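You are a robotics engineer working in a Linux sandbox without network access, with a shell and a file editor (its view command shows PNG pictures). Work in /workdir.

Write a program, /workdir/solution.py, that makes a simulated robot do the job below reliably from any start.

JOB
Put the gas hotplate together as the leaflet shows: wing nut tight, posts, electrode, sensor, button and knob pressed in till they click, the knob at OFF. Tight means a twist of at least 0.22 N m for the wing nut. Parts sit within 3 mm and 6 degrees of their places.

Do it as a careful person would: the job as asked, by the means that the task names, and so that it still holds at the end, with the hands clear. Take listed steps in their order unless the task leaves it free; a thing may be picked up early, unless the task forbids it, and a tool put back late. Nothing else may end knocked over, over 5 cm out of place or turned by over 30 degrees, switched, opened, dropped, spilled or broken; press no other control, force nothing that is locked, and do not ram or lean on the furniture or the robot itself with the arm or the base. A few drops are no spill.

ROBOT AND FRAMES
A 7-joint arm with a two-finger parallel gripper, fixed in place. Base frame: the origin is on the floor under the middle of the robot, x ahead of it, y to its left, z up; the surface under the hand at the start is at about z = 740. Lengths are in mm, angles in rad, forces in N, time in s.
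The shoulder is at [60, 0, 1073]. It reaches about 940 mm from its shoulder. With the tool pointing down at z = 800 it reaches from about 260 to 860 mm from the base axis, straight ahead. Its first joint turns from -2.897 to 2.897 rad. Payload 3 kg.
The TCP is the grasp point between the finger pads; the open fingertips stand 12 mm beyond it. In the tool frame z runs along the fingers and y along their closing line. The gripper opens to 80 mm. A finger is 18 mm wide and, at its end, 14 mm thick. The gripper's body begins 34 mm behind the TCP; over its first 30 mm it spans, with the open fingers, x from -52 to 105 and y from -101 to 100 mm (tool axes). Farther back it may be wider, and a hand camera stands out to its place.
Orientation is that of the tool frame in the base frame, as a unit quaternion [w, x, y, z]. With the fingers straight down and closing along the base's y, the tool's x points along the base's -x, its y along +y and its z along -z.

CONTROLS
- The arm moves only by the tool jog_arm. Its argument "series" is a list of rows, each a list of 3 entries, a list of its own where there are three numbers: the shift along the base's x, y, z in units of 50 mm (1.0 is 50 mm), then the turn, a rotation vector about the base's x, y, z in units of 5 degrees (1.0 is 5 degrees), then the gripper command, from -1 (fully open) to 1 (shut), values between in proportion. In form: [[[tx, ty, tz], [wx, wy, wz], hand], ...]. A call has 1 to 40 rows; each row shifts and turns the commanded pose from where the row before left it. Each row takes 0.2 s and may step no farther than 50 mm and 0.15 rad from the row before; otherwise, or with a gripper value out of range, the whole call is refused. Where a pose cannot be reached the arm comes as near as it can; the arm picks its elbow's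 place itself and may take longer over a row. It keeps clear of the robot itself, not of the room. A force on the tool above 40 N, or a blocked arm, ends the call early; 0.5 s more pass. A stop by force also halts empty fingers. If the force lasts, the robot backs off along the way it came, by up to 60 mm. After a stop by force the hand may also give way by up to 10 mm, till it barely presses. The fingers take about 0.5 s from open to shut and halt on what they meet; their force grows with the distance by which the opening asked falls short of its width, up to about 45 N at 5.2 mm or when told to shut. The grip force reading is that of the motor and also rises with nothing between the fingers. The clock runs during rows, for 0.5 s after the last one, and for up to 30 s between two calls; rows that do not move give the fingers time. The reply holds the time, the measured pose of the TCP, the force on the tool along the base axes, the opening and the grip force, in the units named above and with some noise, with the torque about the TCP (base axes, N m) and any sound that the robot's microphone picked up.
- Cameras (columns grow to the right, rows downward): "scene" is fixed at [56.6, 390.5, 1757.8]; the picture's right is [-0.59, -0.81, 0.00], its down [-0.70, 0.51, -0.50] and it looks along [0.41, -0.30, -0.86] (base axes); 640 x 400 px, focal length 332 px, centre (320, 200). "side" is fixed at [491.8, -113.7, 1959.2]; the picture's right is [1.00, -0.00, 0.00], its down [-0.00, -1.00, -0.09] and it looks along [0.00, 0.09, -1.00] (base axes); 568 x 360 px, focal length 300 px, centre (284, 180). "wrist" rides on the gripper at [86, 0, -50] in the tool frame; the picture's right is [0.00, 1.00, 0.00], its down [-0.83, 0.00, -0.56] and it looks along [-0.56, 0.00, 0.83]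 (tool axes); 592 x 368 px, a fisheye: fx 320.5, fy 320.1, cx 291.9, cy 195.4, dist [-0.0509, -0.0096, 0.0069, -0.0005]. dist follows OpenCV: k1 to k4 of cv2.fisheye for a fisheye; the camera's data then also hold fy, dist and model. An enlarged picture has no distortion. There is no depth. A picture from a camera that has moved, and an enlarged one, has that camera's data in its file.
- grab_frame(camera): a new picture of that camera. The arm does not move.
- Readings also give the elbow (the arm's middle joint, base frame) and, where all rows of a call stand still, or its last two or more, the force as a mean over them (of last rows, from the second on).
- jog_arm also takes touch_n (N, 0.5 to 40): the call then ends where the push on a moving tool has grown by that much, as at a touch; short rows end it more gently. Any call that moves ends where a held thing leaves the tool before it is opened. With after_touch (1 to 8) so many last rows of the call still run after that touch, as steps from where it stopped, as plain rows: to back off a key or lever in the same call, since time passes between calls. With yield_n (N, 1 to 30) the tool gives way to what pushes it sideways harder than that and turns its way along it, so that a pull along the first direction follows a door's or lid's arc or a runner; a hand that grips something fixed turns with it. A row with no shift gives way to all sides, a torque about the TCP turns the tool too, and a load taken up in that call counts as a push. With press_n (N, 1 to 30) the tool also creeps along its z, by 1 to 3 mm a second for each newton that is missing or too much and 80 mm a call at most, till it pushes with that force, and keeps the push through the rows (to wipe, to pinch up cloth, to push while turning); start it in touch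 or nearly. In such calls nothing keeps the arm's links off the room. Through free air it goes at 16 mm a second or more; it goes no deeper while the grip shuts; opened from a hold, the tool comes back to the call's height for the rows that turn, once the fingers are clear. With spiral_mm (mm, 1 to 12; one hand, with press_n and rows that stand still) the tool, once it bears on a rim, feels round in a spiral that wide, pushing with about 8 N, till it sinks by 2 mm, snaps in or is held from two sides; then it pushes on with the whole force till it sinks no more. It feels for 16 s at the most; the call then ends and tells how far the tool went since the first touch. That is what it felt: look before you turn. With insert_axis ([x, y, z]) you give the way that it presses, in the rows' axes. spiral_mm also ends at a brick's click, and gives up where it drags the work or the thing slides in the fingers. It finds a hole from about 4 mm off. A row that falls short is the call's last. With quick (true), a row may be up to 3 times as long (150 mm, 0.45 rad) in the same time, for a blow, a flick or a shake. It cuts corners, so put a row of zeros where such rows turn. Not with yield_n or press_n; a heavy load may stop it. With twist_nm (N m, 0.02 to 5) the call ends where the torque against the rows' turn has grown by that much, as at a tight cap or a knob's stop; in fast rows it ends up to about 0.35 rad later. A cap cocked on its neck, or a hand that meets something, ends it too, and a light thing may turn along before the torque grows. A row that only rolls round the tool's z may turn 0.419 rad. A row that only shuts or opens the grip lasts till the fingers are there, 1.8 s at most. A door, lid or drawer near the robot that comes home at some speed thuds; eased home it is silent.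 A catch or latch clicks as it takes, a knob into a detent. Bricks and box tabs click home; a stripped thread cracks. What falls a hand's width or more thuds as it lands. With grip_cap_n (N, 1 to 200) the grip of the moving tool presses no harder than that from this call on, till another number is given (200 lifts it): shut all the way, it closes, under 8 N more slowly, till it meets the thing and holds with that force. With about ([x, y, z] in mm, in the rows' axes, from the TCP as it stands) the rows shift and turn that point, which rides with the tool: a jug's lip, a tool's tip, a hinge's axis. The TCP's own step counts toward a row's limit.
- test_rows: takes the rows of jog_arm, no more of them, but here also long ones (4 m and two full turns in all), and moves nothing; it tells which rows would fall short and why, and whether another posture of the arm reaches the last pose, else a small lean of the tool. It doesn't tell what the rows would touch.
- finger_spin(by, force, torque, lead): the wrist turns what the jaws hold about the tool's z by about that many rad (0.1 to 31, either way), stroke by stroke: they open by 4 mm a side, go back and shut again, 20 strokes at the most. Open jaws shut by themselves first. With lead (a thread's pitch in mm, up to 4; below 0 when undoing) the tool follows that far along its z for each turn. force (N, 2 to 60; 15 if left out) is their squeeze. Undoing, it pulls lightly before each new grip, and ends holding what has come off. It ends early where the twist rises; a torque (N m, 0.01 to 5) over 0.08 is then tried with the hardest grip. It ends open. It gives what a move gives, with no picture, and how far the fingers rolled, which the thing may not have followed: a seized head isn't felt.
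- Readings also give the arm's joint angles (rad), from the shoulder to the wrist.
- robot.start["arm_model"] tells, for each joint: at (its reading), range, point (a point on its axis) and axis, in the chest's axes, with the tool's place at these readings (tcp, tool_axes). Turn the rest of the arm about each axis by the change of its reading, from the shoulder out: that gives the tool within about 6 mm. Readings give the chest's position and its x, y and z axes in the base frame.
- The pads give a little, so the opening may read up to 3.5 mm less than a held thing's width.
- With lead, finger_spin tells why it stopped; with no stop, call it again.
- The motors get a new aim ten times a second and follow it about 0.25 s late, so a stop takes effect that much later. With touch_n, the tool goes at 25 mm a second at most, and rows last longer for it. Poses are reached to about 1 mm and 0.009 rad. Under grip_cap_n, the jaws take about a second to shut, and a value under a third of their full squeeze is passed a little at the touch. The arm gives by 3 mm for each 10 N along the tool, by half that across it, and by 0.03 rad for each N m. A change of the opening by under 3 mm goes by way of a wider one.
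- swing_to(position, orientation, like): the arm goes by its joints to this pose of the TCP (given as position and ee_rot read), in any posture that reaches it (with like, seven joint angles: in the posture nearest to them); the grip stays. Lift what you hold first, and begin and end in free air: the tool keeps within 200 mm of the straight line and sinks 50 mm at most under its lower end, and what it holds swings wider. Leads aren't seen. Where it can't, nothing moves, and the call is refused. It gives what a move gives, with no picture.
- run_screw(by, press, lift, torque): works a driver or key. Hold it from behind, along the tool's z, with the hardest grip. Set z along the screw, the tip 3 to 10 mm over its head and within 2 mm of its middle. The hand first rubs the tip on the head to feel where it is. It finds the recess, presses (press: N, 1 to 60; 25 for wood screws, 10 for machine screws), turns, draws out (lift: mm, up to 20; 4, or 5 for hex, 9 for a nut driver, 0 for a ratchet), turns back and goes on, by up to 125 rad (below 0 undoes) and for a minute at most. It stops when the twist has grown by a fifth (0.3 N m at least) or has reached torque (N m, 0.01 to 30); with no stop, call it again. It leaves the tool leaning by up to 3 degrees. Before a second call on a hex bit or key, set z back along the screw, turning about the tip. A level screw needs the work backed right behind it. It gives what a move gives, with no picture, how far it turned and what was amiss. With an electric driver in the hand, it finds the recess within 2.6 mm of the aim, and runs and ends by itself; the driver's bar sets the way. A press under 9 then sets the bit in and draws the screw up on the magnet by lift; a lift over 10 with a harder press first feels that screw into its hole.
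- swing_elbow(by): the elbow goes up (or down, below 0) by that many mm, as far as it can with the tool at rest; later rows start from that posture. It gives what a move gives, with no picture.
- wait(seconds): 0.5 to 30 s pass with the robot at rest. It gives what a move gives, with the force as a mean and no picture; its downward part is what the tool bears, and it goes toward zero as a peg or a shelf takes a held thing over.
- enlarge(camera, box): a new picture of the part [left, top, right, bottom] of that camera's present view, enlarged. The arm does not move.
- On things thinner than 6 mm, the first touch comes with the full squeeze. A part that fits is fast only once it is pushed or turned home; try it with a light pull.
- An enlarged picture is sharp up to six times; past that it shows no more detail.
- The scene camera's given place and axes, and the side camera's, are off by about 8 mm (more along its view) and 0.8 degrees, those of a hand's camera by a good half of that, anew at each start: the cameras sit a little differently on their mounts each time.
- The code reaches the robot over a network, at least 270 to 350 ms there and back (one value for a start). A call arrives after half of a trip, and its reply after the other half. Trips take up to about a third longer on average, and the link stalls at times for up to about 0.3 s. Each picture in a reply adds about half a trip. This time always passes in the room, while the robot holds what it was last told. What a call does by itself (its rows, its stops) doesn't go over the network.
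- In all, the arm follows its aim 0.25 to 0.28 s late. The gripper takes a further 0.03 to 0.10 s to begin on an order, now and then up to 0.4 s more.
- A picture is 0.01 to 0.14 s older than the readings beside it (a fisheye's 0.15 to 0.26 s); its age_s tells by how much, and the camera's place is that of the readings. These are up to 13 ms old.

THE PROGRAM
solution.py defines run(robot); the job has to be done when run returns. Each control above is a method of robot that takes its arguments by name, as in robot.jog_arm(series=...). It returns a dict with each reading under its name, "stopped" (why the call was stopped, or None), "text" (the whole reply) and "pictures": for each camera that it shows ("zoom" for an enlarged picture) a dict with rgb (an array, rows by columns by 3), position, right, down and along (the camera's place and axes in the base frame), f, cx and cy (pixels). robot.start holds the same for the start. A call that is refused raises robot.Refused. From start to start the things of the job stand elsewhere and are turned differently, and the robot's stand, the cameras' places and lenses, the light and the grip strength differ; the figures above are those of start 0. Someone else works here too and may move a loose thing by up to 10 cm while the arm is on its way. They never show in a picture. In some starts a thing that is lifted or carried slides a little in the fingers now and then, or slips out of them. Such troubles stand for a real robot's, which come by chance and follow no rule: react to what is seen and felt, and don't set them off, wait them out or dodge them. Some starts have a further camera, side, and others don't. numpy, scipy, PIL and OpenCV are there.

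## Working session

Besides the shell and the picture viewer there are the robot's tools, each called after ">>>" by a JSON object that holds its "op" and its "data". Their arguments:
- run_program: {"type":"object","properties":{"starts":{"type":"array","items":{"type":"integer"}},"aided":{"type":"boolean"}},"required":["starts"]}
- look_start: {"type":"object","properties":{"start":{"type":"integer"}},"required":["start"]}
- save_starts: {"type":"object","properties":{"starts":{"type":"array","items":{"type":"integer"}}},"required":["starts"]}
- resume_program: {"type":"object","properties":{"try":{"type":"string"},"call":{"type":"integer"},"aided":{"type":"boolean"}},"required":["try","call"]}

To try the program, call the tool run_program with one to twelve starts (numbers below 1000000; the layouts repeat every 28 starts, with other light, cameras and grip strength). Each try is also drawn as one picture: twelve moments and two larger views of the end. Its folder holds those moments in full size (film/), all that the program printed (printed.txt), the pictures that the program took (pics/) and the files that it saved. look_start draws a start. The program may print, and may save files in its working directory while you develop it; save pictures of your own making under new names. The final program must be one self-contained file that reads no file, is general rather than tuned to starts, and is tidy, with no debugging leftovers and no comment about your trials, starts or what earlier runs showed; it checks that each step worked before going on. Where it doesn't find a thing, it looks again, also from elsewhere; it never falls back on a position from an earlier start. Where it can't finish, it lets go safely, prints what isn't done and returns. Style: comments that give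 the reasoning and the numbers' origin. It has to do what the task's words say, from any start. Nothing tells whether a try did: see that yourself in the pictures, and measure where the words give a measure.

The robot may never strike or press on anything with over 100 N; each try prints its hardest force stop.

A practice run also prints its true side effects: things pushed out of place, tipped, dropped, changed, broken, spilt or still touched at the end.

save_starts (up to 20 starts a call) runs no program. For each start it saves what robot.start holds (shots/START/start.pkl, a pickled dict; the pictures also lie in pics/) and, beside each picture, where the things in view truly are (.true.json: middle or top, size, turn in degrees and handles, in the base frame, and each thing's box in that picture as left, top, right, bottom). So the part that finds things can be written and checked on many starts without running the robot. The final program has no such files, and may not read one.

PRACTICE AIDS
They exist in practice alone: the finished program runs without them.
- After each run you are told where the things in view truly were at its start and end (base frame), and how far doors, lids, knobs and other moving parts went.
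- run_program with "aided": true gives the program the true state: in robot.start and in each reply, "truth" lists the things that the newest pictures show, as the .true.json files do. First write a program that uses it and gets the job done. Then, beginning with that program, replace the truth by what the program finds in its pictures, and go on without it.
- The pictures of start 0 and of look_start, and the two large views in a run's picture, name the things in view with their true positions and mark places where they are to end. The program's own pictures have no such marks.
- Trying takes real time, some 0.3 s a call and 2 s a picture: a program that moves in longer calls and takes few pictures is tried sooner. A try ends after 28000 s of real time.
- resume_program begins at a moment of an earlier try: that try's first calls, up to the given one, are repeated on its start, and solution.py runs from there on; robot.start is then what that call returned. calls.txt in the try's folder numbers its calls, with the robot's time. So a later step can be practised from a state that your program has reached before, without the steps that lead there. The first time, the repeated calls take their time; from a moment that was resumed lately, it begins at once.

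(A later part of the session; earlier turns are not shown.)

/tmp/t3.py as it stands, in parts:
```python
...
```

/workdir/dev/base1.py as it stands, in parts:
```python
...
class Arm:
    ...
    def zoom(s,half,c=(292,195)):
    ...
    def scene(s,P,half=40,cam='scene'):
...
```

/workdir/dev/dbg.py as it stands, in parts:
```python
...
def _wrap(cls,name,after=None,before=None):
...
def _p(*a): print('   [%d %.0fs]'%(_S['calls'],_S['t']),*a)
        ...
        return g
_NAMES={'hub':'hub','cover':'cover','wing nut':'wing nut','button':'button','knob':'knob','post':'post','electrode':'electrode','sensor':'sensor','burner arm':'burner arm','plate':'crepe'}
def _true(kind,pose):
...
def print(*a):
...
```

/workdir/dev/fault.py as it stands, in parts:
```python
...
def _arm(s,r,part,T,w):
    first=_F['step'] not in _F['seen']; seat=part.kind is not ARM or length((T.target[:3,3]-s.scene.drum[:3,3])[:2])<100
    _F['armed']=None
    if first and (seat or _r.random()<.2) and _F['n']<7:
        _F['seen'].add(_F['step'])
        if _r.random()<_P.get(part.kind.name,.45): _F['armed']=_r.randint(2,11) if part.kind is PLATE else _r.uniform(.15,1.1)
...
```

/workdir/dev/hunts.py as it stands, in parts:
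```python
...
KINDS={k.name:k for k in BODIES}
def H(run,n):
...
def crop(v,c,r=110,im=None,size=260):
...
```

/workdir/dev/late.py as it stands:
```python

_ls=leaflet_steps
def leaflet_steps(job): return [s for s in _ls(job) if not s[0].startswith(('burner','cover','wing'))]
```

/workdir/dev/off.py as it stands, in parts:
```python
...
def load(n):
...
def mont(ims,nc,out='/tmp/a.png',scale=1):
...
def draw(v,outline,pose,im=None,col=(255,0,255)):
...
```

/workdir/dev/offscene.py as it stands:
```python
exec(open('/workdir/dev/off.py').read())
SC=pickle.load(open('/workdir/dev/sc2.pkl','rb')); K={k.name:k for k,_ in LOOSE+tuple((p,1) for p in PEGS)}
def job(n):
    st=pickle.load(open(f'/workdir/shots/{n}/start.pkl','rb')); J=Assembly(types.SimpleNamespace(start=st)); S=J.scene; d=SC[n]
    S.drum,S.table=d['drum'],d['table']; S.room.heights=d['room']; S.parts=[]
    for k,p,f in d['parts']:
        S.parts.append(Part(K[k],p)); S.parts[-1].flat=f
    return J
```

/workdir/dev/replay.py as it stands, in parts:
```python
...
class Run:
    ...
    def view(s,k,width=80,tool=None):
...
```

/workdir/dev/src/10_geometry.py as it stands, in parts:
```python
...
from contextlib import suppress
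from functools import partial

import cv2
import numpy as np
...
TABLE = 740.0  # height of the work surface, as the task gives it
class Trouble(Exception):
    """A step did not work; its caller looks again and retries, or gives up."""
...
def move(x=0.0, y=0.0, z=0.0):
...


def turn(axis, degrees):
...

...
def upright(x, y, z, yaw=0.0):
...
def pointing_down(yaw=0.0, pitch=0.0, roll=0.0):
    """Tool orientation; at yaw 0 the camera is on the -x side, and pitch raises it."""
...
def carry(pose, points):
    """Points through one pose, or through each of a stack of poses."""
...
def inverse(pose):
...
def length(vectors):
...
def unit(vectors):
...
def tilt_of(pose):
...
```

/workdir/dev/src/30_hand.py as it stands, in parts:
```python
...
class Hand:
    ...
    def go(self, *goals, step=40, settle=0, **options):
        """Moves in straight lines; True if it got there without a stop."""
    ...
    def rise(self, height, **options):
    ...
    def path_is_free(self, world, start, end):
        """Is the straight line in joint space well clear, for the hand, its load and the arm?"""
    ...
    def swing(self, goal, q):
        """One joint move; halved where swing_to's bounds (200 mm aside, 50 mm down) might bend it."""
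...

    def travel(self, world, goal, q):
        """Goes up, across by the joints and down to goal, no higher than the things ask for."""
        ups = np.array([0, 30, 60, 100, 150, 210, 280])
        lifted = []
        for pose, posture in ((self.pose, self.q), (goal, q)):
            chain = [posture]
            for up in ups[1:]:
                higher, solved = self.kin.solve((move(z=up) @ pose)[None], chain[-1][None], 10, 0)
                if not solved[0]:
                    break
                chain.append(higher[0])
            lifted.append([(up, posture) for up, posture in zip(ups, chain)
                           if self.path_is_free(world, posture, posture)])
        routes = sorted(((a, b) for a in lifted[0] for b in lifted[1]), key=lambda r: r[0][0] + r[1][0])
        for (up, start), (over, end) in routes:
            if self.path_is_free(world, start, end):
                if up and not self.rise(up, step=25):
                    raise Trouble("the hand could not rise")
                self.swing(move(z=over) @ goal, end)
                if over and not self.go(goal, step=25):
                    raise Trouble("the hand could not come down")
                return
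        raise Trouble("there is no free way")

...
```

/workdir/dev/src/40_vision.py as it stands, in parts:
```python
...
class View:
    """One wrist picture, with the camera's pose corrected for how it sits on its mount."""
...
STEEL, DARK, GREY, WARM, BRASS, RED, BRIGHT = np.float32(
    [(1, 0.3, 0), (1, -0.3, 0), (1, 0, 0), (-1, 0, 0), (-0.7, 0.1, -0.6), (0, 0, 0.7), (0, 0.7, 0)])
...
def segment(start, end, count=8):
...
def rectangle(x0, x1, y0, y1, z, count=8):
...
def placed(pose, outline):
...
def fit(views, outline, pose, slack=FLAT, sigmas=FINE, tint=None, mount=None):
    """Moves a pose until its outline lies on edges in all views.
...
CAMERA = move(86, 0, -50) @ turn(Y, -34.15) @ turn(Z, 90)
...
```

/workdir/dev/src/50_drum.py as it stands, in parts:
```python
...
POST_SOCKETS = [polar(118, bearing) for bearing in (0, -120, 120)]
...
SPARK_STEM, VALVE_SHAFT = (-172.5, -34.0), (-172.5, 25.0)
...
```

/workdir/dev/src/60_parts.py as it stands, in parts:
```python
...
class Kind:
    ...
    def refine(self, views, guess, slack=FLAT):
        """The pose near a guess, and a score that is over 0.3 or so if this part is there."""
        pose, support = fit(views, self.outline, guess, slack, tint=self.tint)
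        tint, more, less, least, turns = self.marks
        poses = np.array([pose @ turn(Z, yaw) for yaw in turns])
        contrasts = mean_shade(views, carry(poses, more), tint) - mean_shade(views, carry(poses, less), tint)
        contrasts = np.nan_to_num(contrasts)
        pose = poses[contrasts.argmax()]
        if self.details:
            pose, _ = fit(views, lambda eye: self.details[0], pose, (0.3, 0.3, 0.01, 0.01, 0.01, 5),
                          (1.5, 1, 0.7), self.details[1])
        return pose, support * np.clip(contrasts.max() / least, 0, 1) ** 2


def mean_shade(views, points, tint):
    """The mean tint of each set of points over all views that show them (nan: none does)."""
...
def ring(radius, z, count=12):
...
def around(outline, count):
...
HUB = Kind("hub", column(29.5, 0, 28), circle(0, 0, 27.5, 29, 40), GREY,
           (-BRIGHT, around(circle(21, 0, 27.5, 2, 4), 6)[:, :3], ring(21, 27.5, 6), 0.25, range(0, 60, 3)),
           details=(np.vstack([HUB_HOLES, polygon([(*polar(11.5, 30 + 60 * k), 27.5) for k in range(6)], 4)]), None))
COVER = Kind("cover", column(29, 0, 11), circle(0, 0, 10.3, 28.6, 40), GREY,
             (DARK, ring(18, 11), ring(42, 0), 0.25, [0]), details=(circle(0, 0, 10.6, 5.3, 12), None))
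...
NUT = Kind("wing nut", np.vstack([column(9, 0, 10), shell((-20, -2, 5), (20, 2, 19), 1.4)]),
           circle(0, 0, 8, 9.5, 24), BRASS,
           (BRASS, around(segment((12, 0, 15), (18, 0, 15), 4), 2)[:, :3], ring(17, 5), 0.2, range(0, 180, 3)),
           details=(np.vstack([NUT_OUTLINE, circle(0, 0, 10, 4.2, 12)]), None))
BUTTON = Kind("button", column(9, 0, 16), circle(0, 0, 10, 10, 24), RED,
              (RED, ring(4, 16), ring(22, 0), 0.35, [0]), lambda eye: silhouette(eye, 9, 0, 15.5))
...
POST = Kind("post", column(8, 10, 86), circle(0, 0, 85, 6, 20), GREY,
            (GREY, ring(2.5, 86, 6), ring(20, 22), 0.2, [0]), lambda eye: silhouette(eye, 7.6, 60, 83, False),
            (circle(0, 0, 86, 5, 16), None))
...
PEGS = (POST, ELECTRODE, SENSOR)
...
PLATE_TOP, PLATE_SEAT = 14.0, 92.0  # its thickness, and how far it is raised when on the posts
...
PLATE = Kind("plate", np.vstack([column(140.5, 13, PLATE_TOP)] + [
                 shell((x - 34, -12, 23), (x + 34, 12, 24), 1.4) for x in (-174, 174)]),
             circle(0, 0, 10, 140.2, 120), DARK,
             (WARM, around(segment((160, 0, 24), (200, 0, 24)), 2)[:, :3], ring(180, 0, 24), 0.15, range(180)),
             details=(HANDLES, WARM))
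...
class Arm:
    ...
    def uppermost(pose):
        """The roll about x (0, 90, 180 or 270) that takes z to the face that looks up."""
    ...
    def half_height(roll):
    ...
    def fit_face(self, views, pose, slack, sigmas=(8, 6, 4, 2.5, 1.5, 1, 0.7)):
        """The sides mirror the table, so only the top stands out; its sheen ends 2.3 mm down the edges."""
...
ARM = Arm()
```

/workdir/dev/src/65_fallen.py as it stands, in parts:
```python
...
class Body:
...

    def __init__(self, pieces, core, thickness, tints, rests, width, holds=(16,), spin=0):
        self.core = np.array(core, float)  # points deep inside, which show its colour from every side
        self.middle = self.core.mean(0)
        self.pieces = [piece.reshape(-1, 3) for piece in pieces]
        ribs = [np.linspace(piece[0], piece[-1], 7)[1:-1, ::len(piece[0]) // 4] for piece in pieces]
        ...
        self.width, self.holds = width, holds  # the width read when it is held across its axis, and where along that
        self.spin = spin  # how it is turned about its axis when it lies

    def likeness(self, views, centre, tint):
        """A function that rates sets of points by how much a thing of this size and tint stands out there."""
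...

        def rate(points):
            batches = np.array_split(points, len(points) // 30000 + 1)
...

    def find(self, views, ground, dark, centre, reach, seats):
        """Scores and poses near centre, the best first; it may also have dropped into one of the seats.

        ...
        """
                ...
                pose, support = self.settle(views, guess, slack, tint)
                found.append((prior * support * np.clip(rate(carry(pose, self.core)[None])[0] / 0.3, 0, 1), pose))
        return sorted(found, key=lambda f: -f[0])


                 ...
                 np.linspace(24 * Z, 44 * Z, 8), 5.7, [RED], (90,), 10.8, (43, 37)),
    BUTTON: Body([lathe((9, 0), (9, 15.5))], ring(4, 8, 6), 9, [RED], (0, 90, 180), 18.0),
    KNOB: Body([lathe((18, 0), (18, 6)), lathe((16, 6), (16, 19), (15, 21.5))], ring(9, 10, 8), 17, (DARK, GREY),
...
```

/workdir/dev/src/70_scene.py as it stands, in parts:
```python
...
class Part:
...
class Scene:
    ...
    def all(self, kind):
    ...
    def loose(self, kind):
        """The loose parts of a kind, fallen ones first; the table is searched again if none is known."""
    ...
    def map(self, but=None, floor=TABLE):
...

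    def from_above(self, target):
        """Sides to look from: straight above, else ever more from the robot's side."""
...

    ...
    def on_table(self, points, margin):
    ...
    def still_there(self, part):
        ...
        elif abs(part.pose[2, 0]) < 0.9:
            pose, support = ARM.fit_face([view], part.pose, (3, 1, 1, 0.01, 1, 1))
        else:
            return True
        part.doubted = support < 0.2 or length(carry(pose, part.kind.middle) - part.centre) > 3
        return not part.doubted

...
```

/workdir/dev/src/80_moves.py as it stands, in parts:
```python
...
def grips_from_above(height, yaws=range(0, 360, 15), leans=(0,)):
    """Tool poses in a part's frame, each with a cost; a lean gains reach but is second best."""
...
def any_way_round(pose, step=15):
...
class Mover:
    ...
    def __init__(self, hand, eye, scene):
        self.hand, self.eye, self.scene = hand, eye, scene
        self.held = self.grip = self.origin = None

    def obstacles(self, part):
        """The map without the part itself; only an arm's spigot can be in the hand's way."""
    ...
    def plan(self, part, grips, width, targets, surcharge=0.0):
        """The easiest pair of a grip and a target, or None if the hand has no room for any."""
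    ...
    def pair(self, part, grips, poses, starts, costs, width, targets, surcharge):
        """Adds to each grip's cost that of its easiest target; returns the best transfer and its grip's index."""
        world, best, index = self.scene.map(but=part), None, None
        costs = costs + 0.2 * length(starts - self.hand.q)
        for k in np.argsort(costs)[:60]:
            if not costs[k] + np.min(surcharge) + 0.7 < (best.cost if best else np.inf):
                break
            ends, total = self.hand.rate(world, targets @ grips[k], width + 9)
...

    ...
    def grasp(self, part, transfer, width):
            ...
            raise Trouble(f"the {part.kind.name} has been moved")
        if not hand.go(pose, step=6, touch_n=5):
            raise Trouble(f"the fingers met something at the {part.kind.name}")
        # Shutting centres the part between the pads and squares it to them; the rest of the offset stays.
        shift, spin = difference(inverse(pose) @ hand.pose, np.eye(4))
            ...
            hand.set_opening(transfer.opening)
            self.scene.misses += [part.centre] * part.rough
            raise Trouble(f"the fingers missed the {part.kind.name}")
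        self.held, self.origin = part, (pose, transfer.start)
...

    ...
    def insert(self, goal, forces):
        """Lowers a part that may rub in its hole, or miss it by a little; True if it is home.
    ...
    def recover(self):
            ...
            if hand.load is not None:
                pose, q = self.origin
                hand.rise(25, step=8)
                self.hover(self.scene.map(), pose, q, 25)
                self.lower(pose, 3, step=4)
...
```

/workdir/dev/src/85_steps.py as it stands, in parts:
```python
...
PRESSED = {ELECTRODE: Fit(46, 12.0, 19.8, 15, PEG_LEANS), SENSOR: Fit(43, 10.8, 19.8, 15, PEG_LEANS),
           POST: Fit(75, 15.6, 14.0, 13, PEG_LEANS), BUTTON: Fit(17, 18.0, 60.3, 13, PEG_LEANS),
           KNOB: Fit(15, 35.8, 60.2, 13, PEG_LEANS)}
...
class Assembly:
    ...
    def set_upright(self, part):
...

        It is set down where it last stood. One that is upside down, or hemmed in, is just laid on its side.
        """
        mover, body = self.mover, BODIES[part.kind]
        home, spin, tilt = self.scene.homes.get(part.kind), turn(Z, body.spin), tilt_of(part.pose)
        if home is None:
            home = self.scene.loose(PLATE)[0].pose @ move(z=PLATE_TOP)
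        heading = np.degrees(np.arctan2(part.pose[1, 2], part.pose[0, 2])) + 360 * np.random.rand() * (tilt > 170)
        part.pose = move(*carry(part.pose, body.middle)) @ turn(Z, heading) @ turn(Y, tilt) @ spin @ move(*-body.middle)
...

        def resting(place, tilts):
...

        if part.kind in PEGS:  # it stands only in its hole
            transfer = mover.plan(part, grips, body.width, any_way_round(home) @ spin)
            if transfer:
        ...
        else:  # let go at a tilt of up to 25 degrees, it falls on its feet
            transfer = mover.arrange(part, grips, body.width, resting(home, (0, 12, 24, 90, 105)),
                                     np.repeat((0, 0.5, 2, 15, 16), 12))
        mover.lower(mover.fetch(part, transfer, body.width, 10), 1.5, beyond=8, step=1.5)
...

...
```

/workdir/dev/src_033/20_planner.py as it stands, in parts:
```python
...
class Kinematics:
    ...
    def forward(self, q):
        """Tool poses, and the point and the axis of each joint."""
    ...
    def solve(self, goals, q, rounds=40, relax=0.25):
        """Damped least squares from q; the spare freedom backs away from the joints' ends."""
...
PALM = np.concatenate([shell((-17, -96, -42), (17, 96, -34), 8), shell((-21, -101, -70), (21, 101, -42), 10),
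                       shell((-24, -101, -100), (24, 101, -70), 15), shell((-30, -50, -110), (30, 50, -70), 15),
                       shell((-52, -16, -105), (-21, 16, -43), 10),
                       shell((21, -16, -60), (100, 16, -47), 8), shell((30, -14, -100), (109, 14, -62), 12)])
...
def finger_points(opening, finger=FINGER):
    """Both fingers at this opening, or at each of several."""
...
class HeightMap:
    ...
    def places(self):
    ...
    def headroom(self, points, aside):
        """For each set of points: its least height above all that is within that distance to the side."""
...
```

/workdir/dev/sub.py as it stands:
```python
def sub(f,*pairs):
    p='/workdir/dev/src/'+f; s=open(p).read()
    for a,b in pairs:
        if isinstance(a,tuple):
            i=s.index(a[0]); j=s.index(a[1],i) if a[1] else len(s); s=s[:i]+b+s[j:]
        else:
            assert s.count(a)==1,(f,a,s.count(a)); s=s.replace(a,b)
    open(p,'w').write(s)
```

View /workdir/runs/036_start32/film.png

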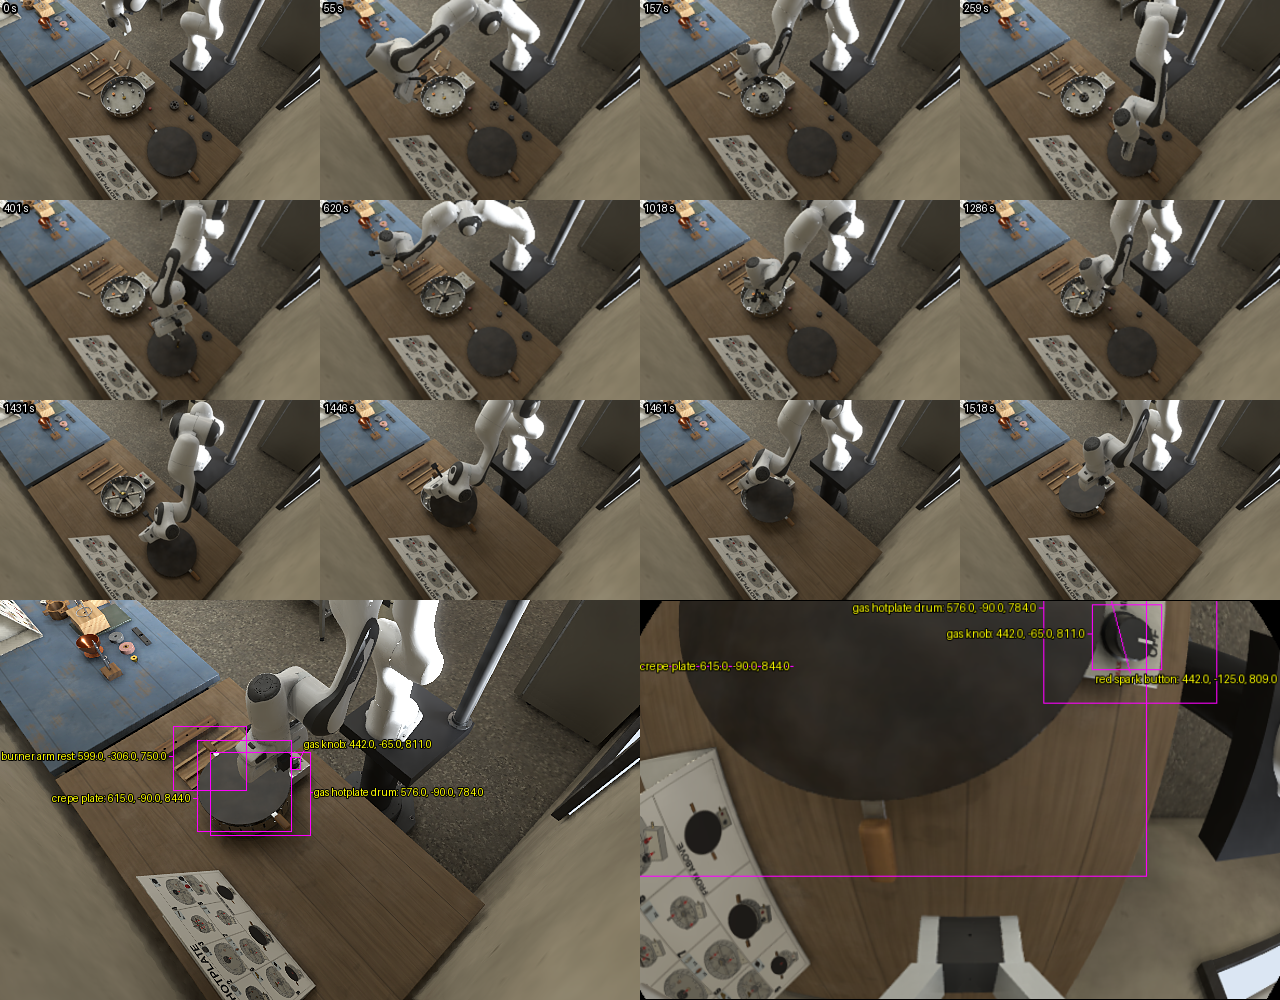

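```bash
cd /workdir; cat > /tmp/t4.py <<'E'
exec(open('/workdir/dev/hunts.py').read())
ims=[]
d=H('036_start33',5)
for v in d['views']: ims.append(crop(v,d['centre'],80,size=300))
import glob
P=sorted(glob.glob('/workdir/runs/036_start33/pics/*zoom.png'))
ims.append(cv2.resize(np.array(Image.open(P[-2]))[...,:3],(300,300)))
for n in (2,4,6,8):
    d=H('036_start35',n)
    for v in d['views'][:2]: ims.append(crop(v,d['centre'],25,size=300))
mont(ims,4)
E
python3 /tmp/t4.py; grep "stock" runs/036_start33/log.txt; sed -n 607,618p runs/036_start35/calls.txt; grep -A3 "grasp button" runs/036_start3[02]/log.txt runs/035_start3/log.txt | cut -c1-120
```

```text
   [36 64s] stock flet[213 230] late[ 44 375] rack[ -30 -391] nsor[-120 -397] rode[ -75 -394] post[ -30 -391] post[  15 -389] post[  59 -386] tray[ -18 -232] hub[-191  235] over[-147  492] knob[-233  501] tton[-233   87]  nut[-171  348]  arm[-205 -253]  arm[ -39 -221]  arm[ 152 -205]  arm[ 158 -283]  arm[  13 -212]  arm[ -83 -228]
607 1510.9 s enlarge
608 1512.8 s jog_arm
609 1517.5 s swing_to
610 1518.7 s jog_arm
611 1519.1 s enlarge
612 1522.3 s jog_arm
613 1523.7 s jog_arm
614 1525.5 s jog_arm
615 1528.2 s jog_arm
616 1529.6 s jog_arm
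617 1531.8 s jog_arm
618 1534.0 s swing_to
runs/036_start30/log.txt:   [508 1280s] grasp button cost 4.4 tilt 10 open 44 
runs/036_start30/log.txt-   [514 1293s] held w 17.8
runs/036_start30/log.txt-   [520 1301s] in hand no truth w 17.8
runs/036_start30/log.txt-   [521 1305s] lower 5.0 N gap 7.6 [-0.8  0.2  0.9] w 17.8
--
runs/036_start32/log.txt:   [495 1301s] grasp button cost 7.8 tilt 30 open 44 
runs/036_start32/log.txt-   [503 1317s] held w 17.9
runs/036_start32/log.txt-   [511 1335s] in hand no truth w 17.9
runs/036_start32/log.txt-   [512 1340s] lower 5.0 N gap 0.7 [ 0.3 -1.8  0.2] w 17.9
--
runs/035_start3/log.txt:   [633 1528s] grasp button cost 4.6 tilt 20 open 44 
runs/035_start3/log.txt-   [638 1537s] held w 17.8
runs/035_start3/log.txt-   [643 1544s] in hand no truth w 17.8
runs/035_start3/log.txt-   [644 1548s] lower 5.0 N gap 8.7 [0.6 0.4 0.1] w 17.8
```

View /tmp/a.png

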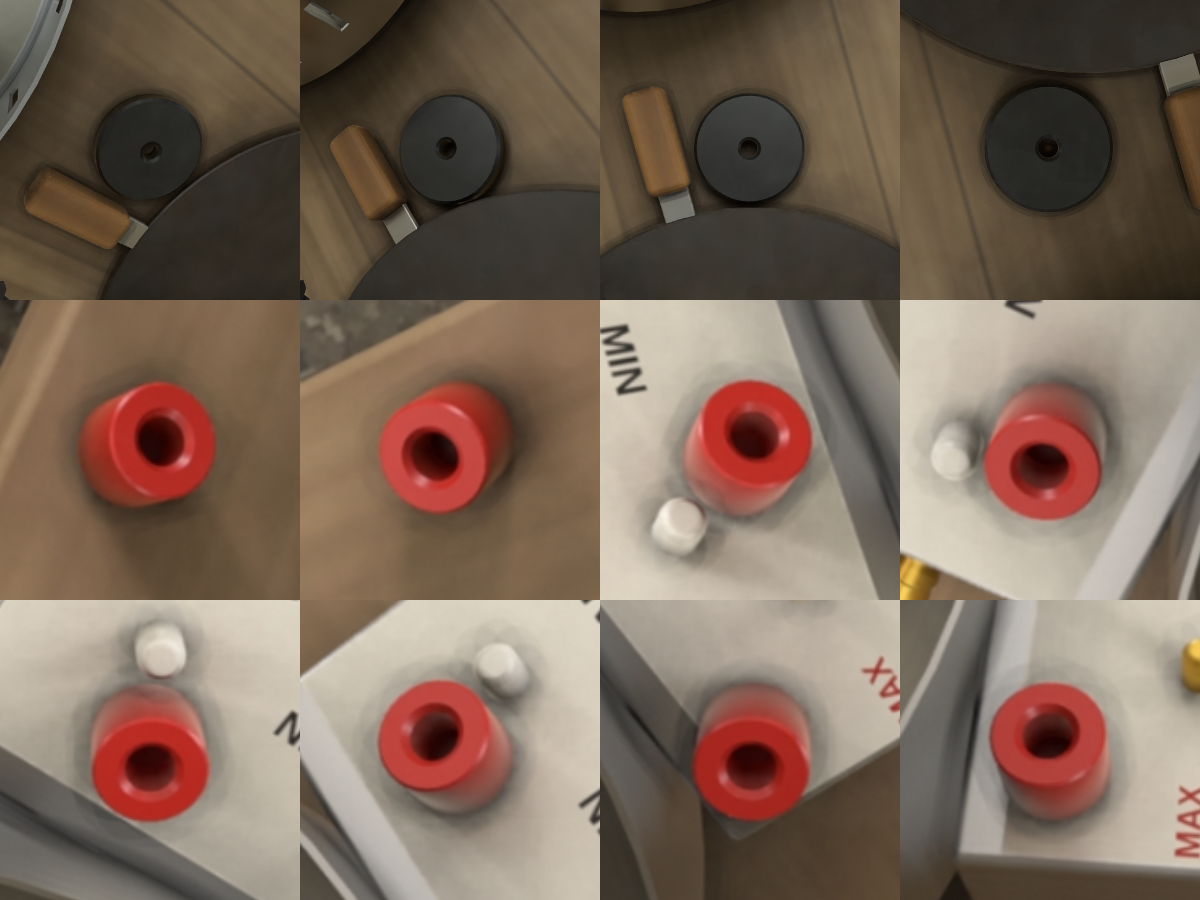

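```bash
cd /workdir; cat > /tmp/t4.py <<'E'
exec(open('/workdir/dev/hunts.py').read())
import json
d=H('036_start33',5); D=d['drum']
P=sorted(glob.glob('/workdir/runs/036_start33/pics/*zoom.png'))
j=json.load(open(P[-1][:-3]+'json')); print(j.keys())
C=move(*j['position']); C[:3,:3]=np.array([j['right'],j['down'],j['along']]).T
T=C@inverse(CAMERA); L=inverse(D)@T; print(L)
ims=[np.array(Image.open(P[-1]))[...,:3],np.array(Image.open('/workdir/runs/036_start33/film.png'))[600:,:640,:3]]
mont(ims,2)
W=d['ground']; pose=move(z=-55)@T
for nm,pts in(('palm',PALM),('fing',finger_points(80))):
    for a in (0,2,6,10,20): print(nm,a,W.headroom(carry(pose,pts),a))
E
python3 /tmp/t4.py; sed -n 510,520p runs/036_start33/calls.txt
```

```text
dict_keys(['position', 'right', 'down', 'along', 'f', 'cx', 'cy', 'age_s'])
[[  0.    1.    0.  -21.1]
 [  1.   -0.    0.  214.9]
 [  0.    0.   -1.   69.9]
 [  0.    0.    0.    1. ]]
palm 0 24.690213818280426
palm 2 24.681413818280475
palm 6 24.681413818280475
palm 10 24.67261381828041
palm 20 24.66381381828046
fing 0 2.591912679232337
fing 2 2.591912679232337
fing 6 -2.8648182385356904
fing 10 -21.267954063117486
fing 20 -21.2996150225905
510 1100.3 s enlarge
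511 1102.3 s jog_arm
512 1104.8 s swing_to
513 1105.2 s enlarge
514 1108.8 s jog_arm
515 1110.1 s jog_arm
516 1112.2 s jog_arm
517 1115.1 s swing_to
518 1115.5 s enlarge
519 1118.8 s swing_to
520 1119.1 s enlarge
```

View /tmp/a.png

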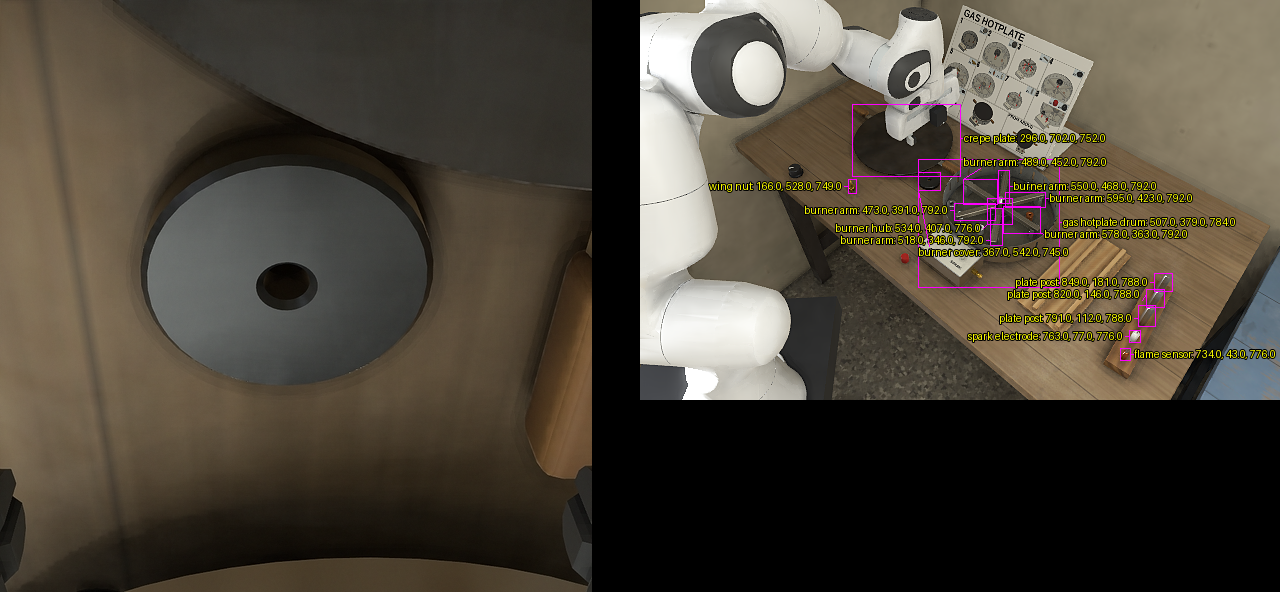

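```bash
cd /workdir; cat > /tmp/t4.py <<'E'
exec(open('/workdir/dev/hunts.py').read())
d=H('036_start33',5); D=d['drum']; W=d['ground']
P=carry(inverse(D),W.places().reshape(-1,3)); m=(np.abs(P[:,2]-24)<1)&(P[:,1]>165)&(P[:,1]<230); print('handle x',P[m,0].min(),P[m,0].max())
m=(np.abs(P[:,2]-24)<1)&(P[:,1]>520)&(P[:,1]<600); print('far handle x',P[m,0].min(),P[m,0].max())
exec(open('/workdir/dev/offscene.py').read())
J=job(7); S=J.scene; h=J.hand; M=J.mover
S.parts=[p for p in S.parts if p.kind not in (ARM,HUB,COVER,NUT)+PEGS]
for s in POST_SOCKETS: S.parts.append(Part(POST,S.drum@move(*s,14)))
b=S.all(BUTTON)[0]; how=PRESSED[BUTTON]
T=M.plan(b,grips_from_above(how.height,leans=how.leans),18,any_way_round(S.drum@move(*SPARK_STEM,how.raised)))
print(T.cost,T.start.round(2),T.end.round(2),T.pose[:3,3],180-tilt_of(T.pose)); print(h.kin.low,h.kin.high)
for pose,q in ((move(z=25)@T.pose,T.start),(move(z=44)@T.target@T.grip,T.end)):
    for up in [0, 30, 60, 100, 150, 210, 280]:
        q2,ok=h.kin.solve((move(z=up)@pose)[None],q[None],10,0); q=q2[0]; print(up,ok,q.round(2),h.path_is_free(S.map(but=b),q,q))
E
python3 /tmp/t4.py
```

```text
handle x 42.097393124591235 225.73313429505856
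far handle x 17.34435797553033 46.592834243719494
8.716056085511587 [ 1.2  0.4 -0.4  2.5  2.4  0.2  0.9] [0.4 0.3 0.  2.5 0.8 0.5 1. ] [369.2 237.2 759.4] 19.999925722995073
[-2.9 -1.7 -2.9  0.1 -2.9 -0.6 -3.6] [2.9 1.7 2.9 3.  2.9 3.1 2.1]
0 [ True] [ 1.2  0.3 -0.3  2.5  2.3  0.1  0.9] False
30 [ True] [ 1.1  0.2 -0.2  2.6  2.2  0.   1.1] False
60 [ True] [ 1.   0.1 -0.1  2.7  1.9 -0.   1.4] True
100 [False] [ 0.7 -0.1  0.2  2.9  1.  -0.   2.1] True
150 [False] [-0.  -0.4  0.9  2.9  1.   0.3  2.1] True
210 [False] [-0.3 -0.9  1.   2.8  1.2  0.8  2.1] True
280 [False] [-0.5 -1.2  1.   2.7  1.1  1.2  2.1] True
0 [ True] [ 0.5  0.2 -0.   2.5  0.7  0.5  1.1] True
30 [ True] [ 0.5  0.1 -0.   2.5  0.7  0.6  1.2] True
60 [ True] [ 0.5  0.  -0.   2.5  0.6  0.7  1.3] True
100 [ True] [ 0.5 -0.1 -0.   2.5  0.5  0.7  1.4] True
150 [ True] [ 0.5 -0.2 -0.   2.5  0.5  0.9  1.4] True
210 [ True] [ 0.4 -0.3 -0.1  2.4  0.4  1.   1.5] True
280 [ True] [ 0.4 -0.3 -0.1  2.2  0.4  1.2  1.6] True
```

```bash
cd /workdir; cat > /tmp/p.py <<'E'
import sys; sys.path.insert(0,'/workdir/dev')
from sub import sub
sub('60_parts.py',("(WARM, around(segment((160, 0, 24), (200, 0, 24)), 2)[:, :3], ring(180, 0, 24), 0.15, range(180)),",
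 "(WARM, around(rectangle(158, 202, -10, 10, 22), 2)[:, :3],\n              around(rectangle(158, 214, -19, 19, 10), 2)[:, :3], 0.1, range(180)),"),
 ("(1.5, 1, 0.7), self.details[1])","FINE[2 if self.radius > 100 else 3:], self.details[1])"))
sub('30_hand.py',(("    def travel(","    def rate("),'''    def lifts(self, world, pose, q):
        """The heights straight above a pose at which the hand is free to swing, each with its posture."""
        found = []
        for up in (0, 30, 60, 100, 150, 210, 280):
            (q,), (solved,) = self.kin.solve((move(z=up) @ pose)[None], q[None], 10, 0)
            if up and not solved:
                break
            found += [(up, q)] * bool(self.path_is_free(world, q, q))
        return found

    def routes(self, world, goal, q):
        """Heights to rise by and to come down by, and the postures between: direct ways first, then detours."""
        pairs = sorted(product(self.lifts(world, self.pose, self.q), self.lifts(world, goal, q)),
                       key=lambda pair: pair[0][0] + pair[1][0])
        yield from ((up, over, [start, end]) for (up, start), (over, end) in pairs)
        places = np.linspace(self.pose[:2, 3], goal[:2, 3], 3)
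        stops, costs = self.kin.postures(np.array([move(*place, TABLE + 300) @ pointing_down(yaw)
                                                   for place in (*places, *520 * unit(places))
                                                   for yaw in range(0, 360, 30)]))
        costs += length(stops - self.q) + length(stops - q)
        for k, ((up, start), (over, end)) in product(np.argsort(costs)[:np.isfinite(costs).sum()], pairs[-1:]):
            yield up, over, [start, stops[k], end]

    def travel(self, world, goal, q):
        """Goes up, across by the joints and down to goal, no higher than the things ask for."""
        for up, over, postures in self.routes(world, goal, q):
            if all(self.path_is_free(world, start, end) for start, end in zip(postures, postures[1:])):
                if up and not self.rise(up, step=25):
                    raise Trouble("the hand could not rise")
                for stop in postures[1:-1]:
                    self.swing(self.kin.forward(stop[None])[0][0], stop)
                self.swing(move(z=over) @ goal, postures[-1])
                if over and not self.go(goal, step=25):
                    raise Trouble("the hand could not come down")
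                return
        raise Trouble("there is no free way")

'''))
sub('10_geometry.py',("from functools import partial\n","from functools import partial\nfrom itertools import product\n"))
sub('80_moves.py',("        self.held = self.grip = self.origin = None\n","        self.held = self.grip = self.origin = None\n        self.failures = []  # poses of the tool at which a grip came to nothing\n"),
("        costs = costs + 0.2 * length(starts - self.hand.q)\n","""        costs = costs + 0.2 * length(starts - self.hand.q)
        for failure in self.failures:  # the same grip would most likely fail in the same way
            costs += 4 * ((length(poses[:, :3, 3] - failure[:3, 3]) < 8) & (abs(poses[:, :3, 1] @ failure[:3, 1]) > 0.93))
"""),
("""        if not hand.go(pose, step=6, touch_n=5):
""","""        if not hand.go(pose, step=6, touch_n=5):
            self.failures.append(pose)
"""),
("            self.scene.misses += [part.centre] * part.rough\n","            self.failures.append(pose)\n            self.scene.misses += [part.centre] * part.rough\n"),
("                pose, q = self.origin\n","                pose, q = self.origin\n                self.failures.append(pose)\n"))
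sub('65_fallen.py',("holds=(16,), spin=0):","holds=(16,), spin=0, bore=False):"),
("        self.spin = spin  # how it is turned about its axis when it lies\n","        self.spin = spin  # how it is turned about its axis when it lies\n        self.bore = bore  # its ends are alike, but for a hole in the underside\n"),
("    def find(self, views","""    def right_way_up(self, views, pose):
        \"\"\"The pose or its reverse: whichever has the underside where a dark hole shows.\"\"\"
        def darkness(pose):
            facing = [view for view in views if unit(carry(inverse(pose), view.pose[:3, 3]))[2] < -0.1]
            if not facing:
                return 0.15  # a hole gives 0.3 or more, a closed end next to nothing
            return mean_shade(facing, carry(pose, ring(7, 0)), BRIGHT) - mean_shade(facing, carry(pose, ring(2, 0)), BRIGHT)

        return max(pose, pose @ move(*2 * self.middle) @ turn(X, 180), key=darkness)

    def find(self, views"""),
("                found.append((prior * support","                pose = self.right_way_up(views, pose) if self.bore else pose\n                found.append((prior * support"),
("ring(4, 8, 6), 9, [RED], (0, 90, 180), 18.0),","ring(4, 7.75, 6), 9, [RED], (0, 90, 180), 18.0, bore=True),"))
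sub('70_scene.py',("    def from_above(self","""    def clearing(self, part):
        \"\"\"A place on the table with room all round, at a handy distance from the robot.\"\"\"
        world = self.map(but=part)
        places = world.places()[::4, ::4]
        free = (places[..., 2] < TABLE + 2) & self.on_table(places, -40)
        room = ndimage.distance_transform_edt(free) * 4 * world.CELL
        merit = np.minimum(room, 130) - np.abs(length(places[..., :2]) - 600) / 5
        return upright(*places.reshape(-1, 3)[merit.argmax()])

    def from_above(self"""))
sub('85_steps.py',("It is set down where it last stood. One that is upside down, or hemmed in, is just laid on its side.",
 "One that is upside down is just laid on its side, and one that is hemmed in is taken to where there is room."),
("""        home, spin, tilt = self.scene.homes.get(part.kind), turn(Z, body.spin), tilt_of(part.pose)
        if home is None:
            home = self.scene.loose(PLATE)[0].pose @ move(z=PLATE_TOP)
""","""        spin, tilt, clearing = turn(Z, body.spin), tilt_of(part.pose), self.scene.clearing(part)
"""),
("any_way_round(home) @ spin)","any_way_round(self.scene.homes[part.kind]) @ spin)"),
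("resting(home, (0, 12, 24, 90, 105)),\n                                     np.repeat((0, 0.5, 2, 15, 16), 12))",
 "resting(clearing, (0, 12, 24, 90, 105, tilt)),\n                                     np.repeat((0, 0.5, 2, 15, 16, 30), 12))"))
E
python3 /tmp/p.py; python3 /tmp/t3.py 036_start35:1,2,4,6,8
cat > /tmp/t5.py <<'E'
exec(open('/workdir/dev/hunts.py').read())
import glob
ims=[]
for f in sorted(glob.glob('/workdir/runs/036*/still*.pkl')):
    d=pickle.loads(zlib.decompress(open(f,'rb').read())); x=d['views'][0]
    v=View.__new__(View); v.lens,v.rgb,v.pose,v.open=x['lens'],x['rgb'],x['pose'],x['open']
    v.tone=cv2.GaussianBlur(16*np.sqrt(v.rgb.astype(np.float32)+8),(0,0),0.7); v.hues=np.log(cv2.GaussianBlur(v.rgb.astype(np.float32),(0,0),0.9)+4)@np.float32([[-1,0,1],[0,1,0],[1,-1,0]]).T
    p=d['pose']; k=KINDS[d['kind']]
    if k is ARM and abs(p[2,0])>.9: continue
    if k is ARM:
        roll=ARM.uppermost(p); high=ARM.half_height(roll); face=placed(turn(X,roll),rectangle(-48.5,48.5,high-12.9,12.9-high,high-2.3,12)); o=lambda e:face
    else: o=k.outline
    out=[]
    for tint in (STEEL if k is ARM else k.tint,None):
        for sh in (0,10):
            p0=move(sh,sh*.3)@p
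            q,s=fit([v],o,p0,(3,1,1,.01,1,1),(8,6,4,2.5,1.5,1,.7),tint); out.append('%.2f/%.1f'%(s,length((q-p0)[:3,3])))
    if not d['ok']: ims.append(cv2.resize(draw(v,o,p),(300,300)))
    if not d['ok'] or np.random.rand()<.3: print(f[18:],d['kind'],d['ok'],out)
mont(ims,5)
E
python3 /tmp/t5.py
```

```text
036_start35 1 button 120 0.82 next 0.00 tilt 180  3s
036_start35 2 button 20 0.58 next 0.00 tilt 180  3s
036_start35 4 button 20 0.71 next 0.06 tilt 180  4s
036_start35 6 button 20 0.59 next 0.02 tilt 180  4s
036_start35 8 button 20 0.66 next 0.00 tilt 180  3s
start30/still0063.pkl burner arm True ['0.77/0.9', '0.38/2.6', '0.64/0.6', '0.37/7.0']
start30/still0120.pkl burner arm False ['0.02/0.4', '0.19/5.4', '0.00/0.3', '0.15/6.0']
start30/still0173.pkl burner arm False ['0.77/3.2', '0.60/11.5', '0.78/2.1', '0.78/11.4']
start30/still0292.pkl burner arm False ['0.77/3.4', '0.59/9.7', '0.80/1.8', '0.80/11.4']
start30/still0304.pkl burner arm True ['0.74/1.9', '0.37/2.4', '0.79/1.5', '0.79/10.5']
start30/still0362.pkl burner arm True ['0.69/0.7', '0.13/1.3', '0.66/0.5', '0.19/2.0']
start32/still0141.pkl burner arm True ['0.73/2.7', '0.23/2.9', '0.68/0.8', '0.16/2.9']
start32/still0164.pkl burner arm True ['0.75/1.2', '0.33/3.3', '0.68/0.9', '0.33/2.6']
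start32/still0198.pkl burner arm True ['0.78/1.9', '0.11/4.3', '0.81/1.1', '0.22/3.5']
start32/still0220.pkl burner arm True ['0.61/2.4', '0.24/3.1', '0.59/1.5', '0.33/2.9']
start32/still0254.pkl burner arm False ['0.76/3.0', '0.77/11.9', '0.80/1.7', '0.80/10.6']
start32/still0266.pkl burner arm True ['0.77/1.4', '0.39/1.9', '0.81/1.0', '0.80/10.3']
start32/still0319.pkl burner arm True ['0.64/1.0', '0.22/4.7', '0.66/1.5', '0.58/6.3']
start33/still0063.pkl burner arm True ['0.54/1.3', '0.42/5.4', '0.64/1.5', '0.53/5.0']
start33/still0122.pkl burner arm True ['0.71/2.2', '0.17/4.6', '0.69/1.0', '0.22/3.6']
start33/still0147.pkl burner arm True ['0.70/2.3', '0.18/3.5', '0.69/4.4', '0.22/2.9']
start33/still0194.pkl burner arm True ['0.56/2.1', '0.29/6.4', '0.52/2.0', '0.37/7.2']
start33/still0211.pkl burner arm False ['0.75/7.5', '0.18/4.6', '0.70/1.2', '0.21/4.1']
start35/still0098.pkl burner arm True ['0.77/2.9', '0.16/5.3', '0.79/1.7', '0.20/5.7']
start35/still0120.pkl burner arm False ['0.71/3.1', '0.66/9.3', '0.75/2.6', '0.72/10.3']
start35/still0189.pkl burner arm True ['0.66/1.8', '0.11/3.5', '0.44/2.3', '0.16/5.5']
start35/still0247.pkl burner arm True ['0.66/1.6', '0.44/8.6', '0.48/1.0', '0.48/10.7']
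start35/still0307.pkl burner arm True ['0.67/2.9', '0.29/6.6', '0.71/2.1', '0.32/7.3']
start35/still0367.pkl burner arm False ['0.72/4.8', '0.43/4.7', '0.59/3.1', '0.47/4.5']
start35/still0454.pkl burner arm True ['0.79/1.8', '0.16/5.7', '0.81/1.1', '0.20/5.8']
start35/still0508.pkl electrode False ['0.57/0.9', '0.61/13.0', '0.54/1.2', '0.58/11.8']
```

View /tmp/a.png

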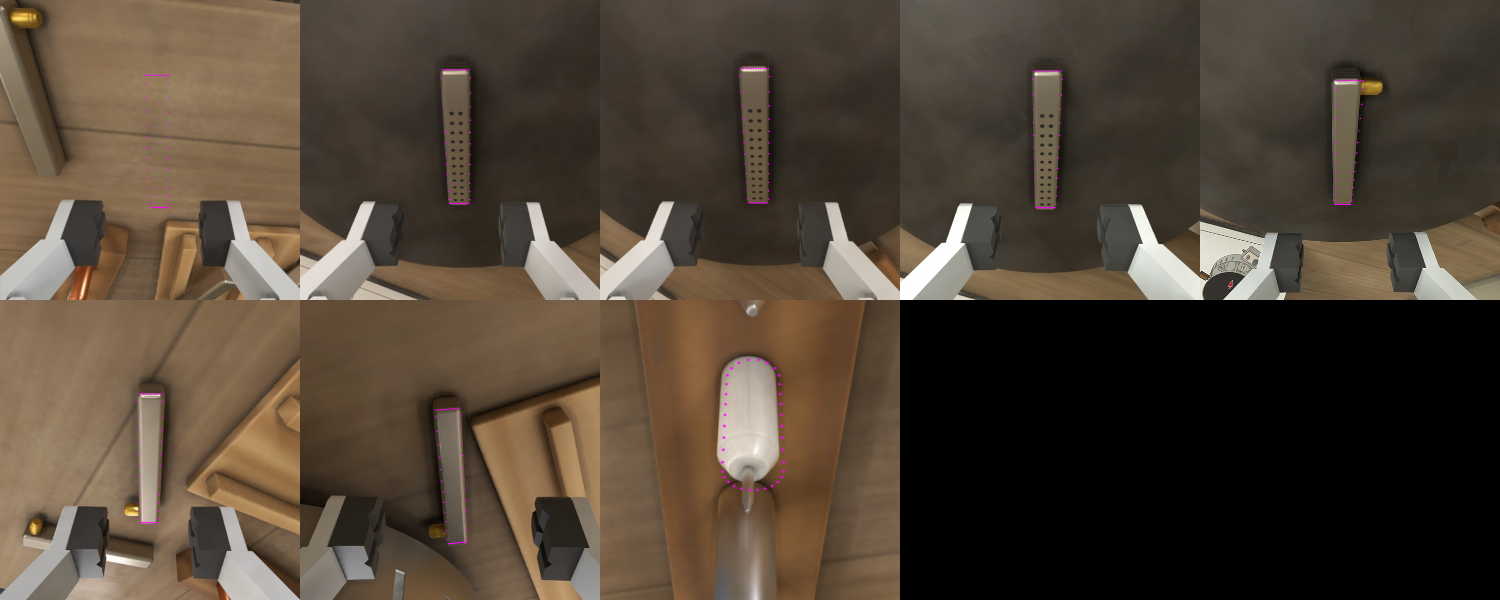

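```bash
cd /workdir; cat > /tmp/p.py <<'E'
import sys; sys.path.insert(0,'/workdir/dev')
from sub import sub
sub('70_scene.py',("        part.doubted = support < 0.2 or length(carry(pose, part.kind.middle) - part.centre) > 3\n",
"""        sight = unit(part.centre - view.pose[:3, 3])  # along this, one picture tells little
        part.doubted = support < 0.2 or length(np.cross(carry(pose, part.kind.middle) - part.centre, sight)) > 3
"""),("ARM.fit_face([view], part.pose, (3, 1, 1, 0.01, 1, 1))","ARM.fit_face([view], part.pose, (3, 0.3, 0.3, 0.01, 0.3, 0.3))"))
E
python3 /tmp/p.py
sed -i "s/'button':'button'/'button':'spark button'/" dev/dbg.py
sed -i "s/^_P=.*/_P={'burner arm':.25,'plate':.7,'post':.3,'hub':.4,'button':.7,'knob':.7}/; s/_F\['n'\]<7/_F['n']<5/" dev/fault.py
cat >> dev/dbg.py <<'E'
_wrap(Scene,'measure',lambda s,r,p:p.kind is PLATE and not s.homes.get('seen') and (s.homes.update(seen=1),_p('plate at',_true(PLATE,p.pose))))
E
dev/build.sh dev/dbg.py dev/late.py dev/fault.py
```

```text
(no output)
```

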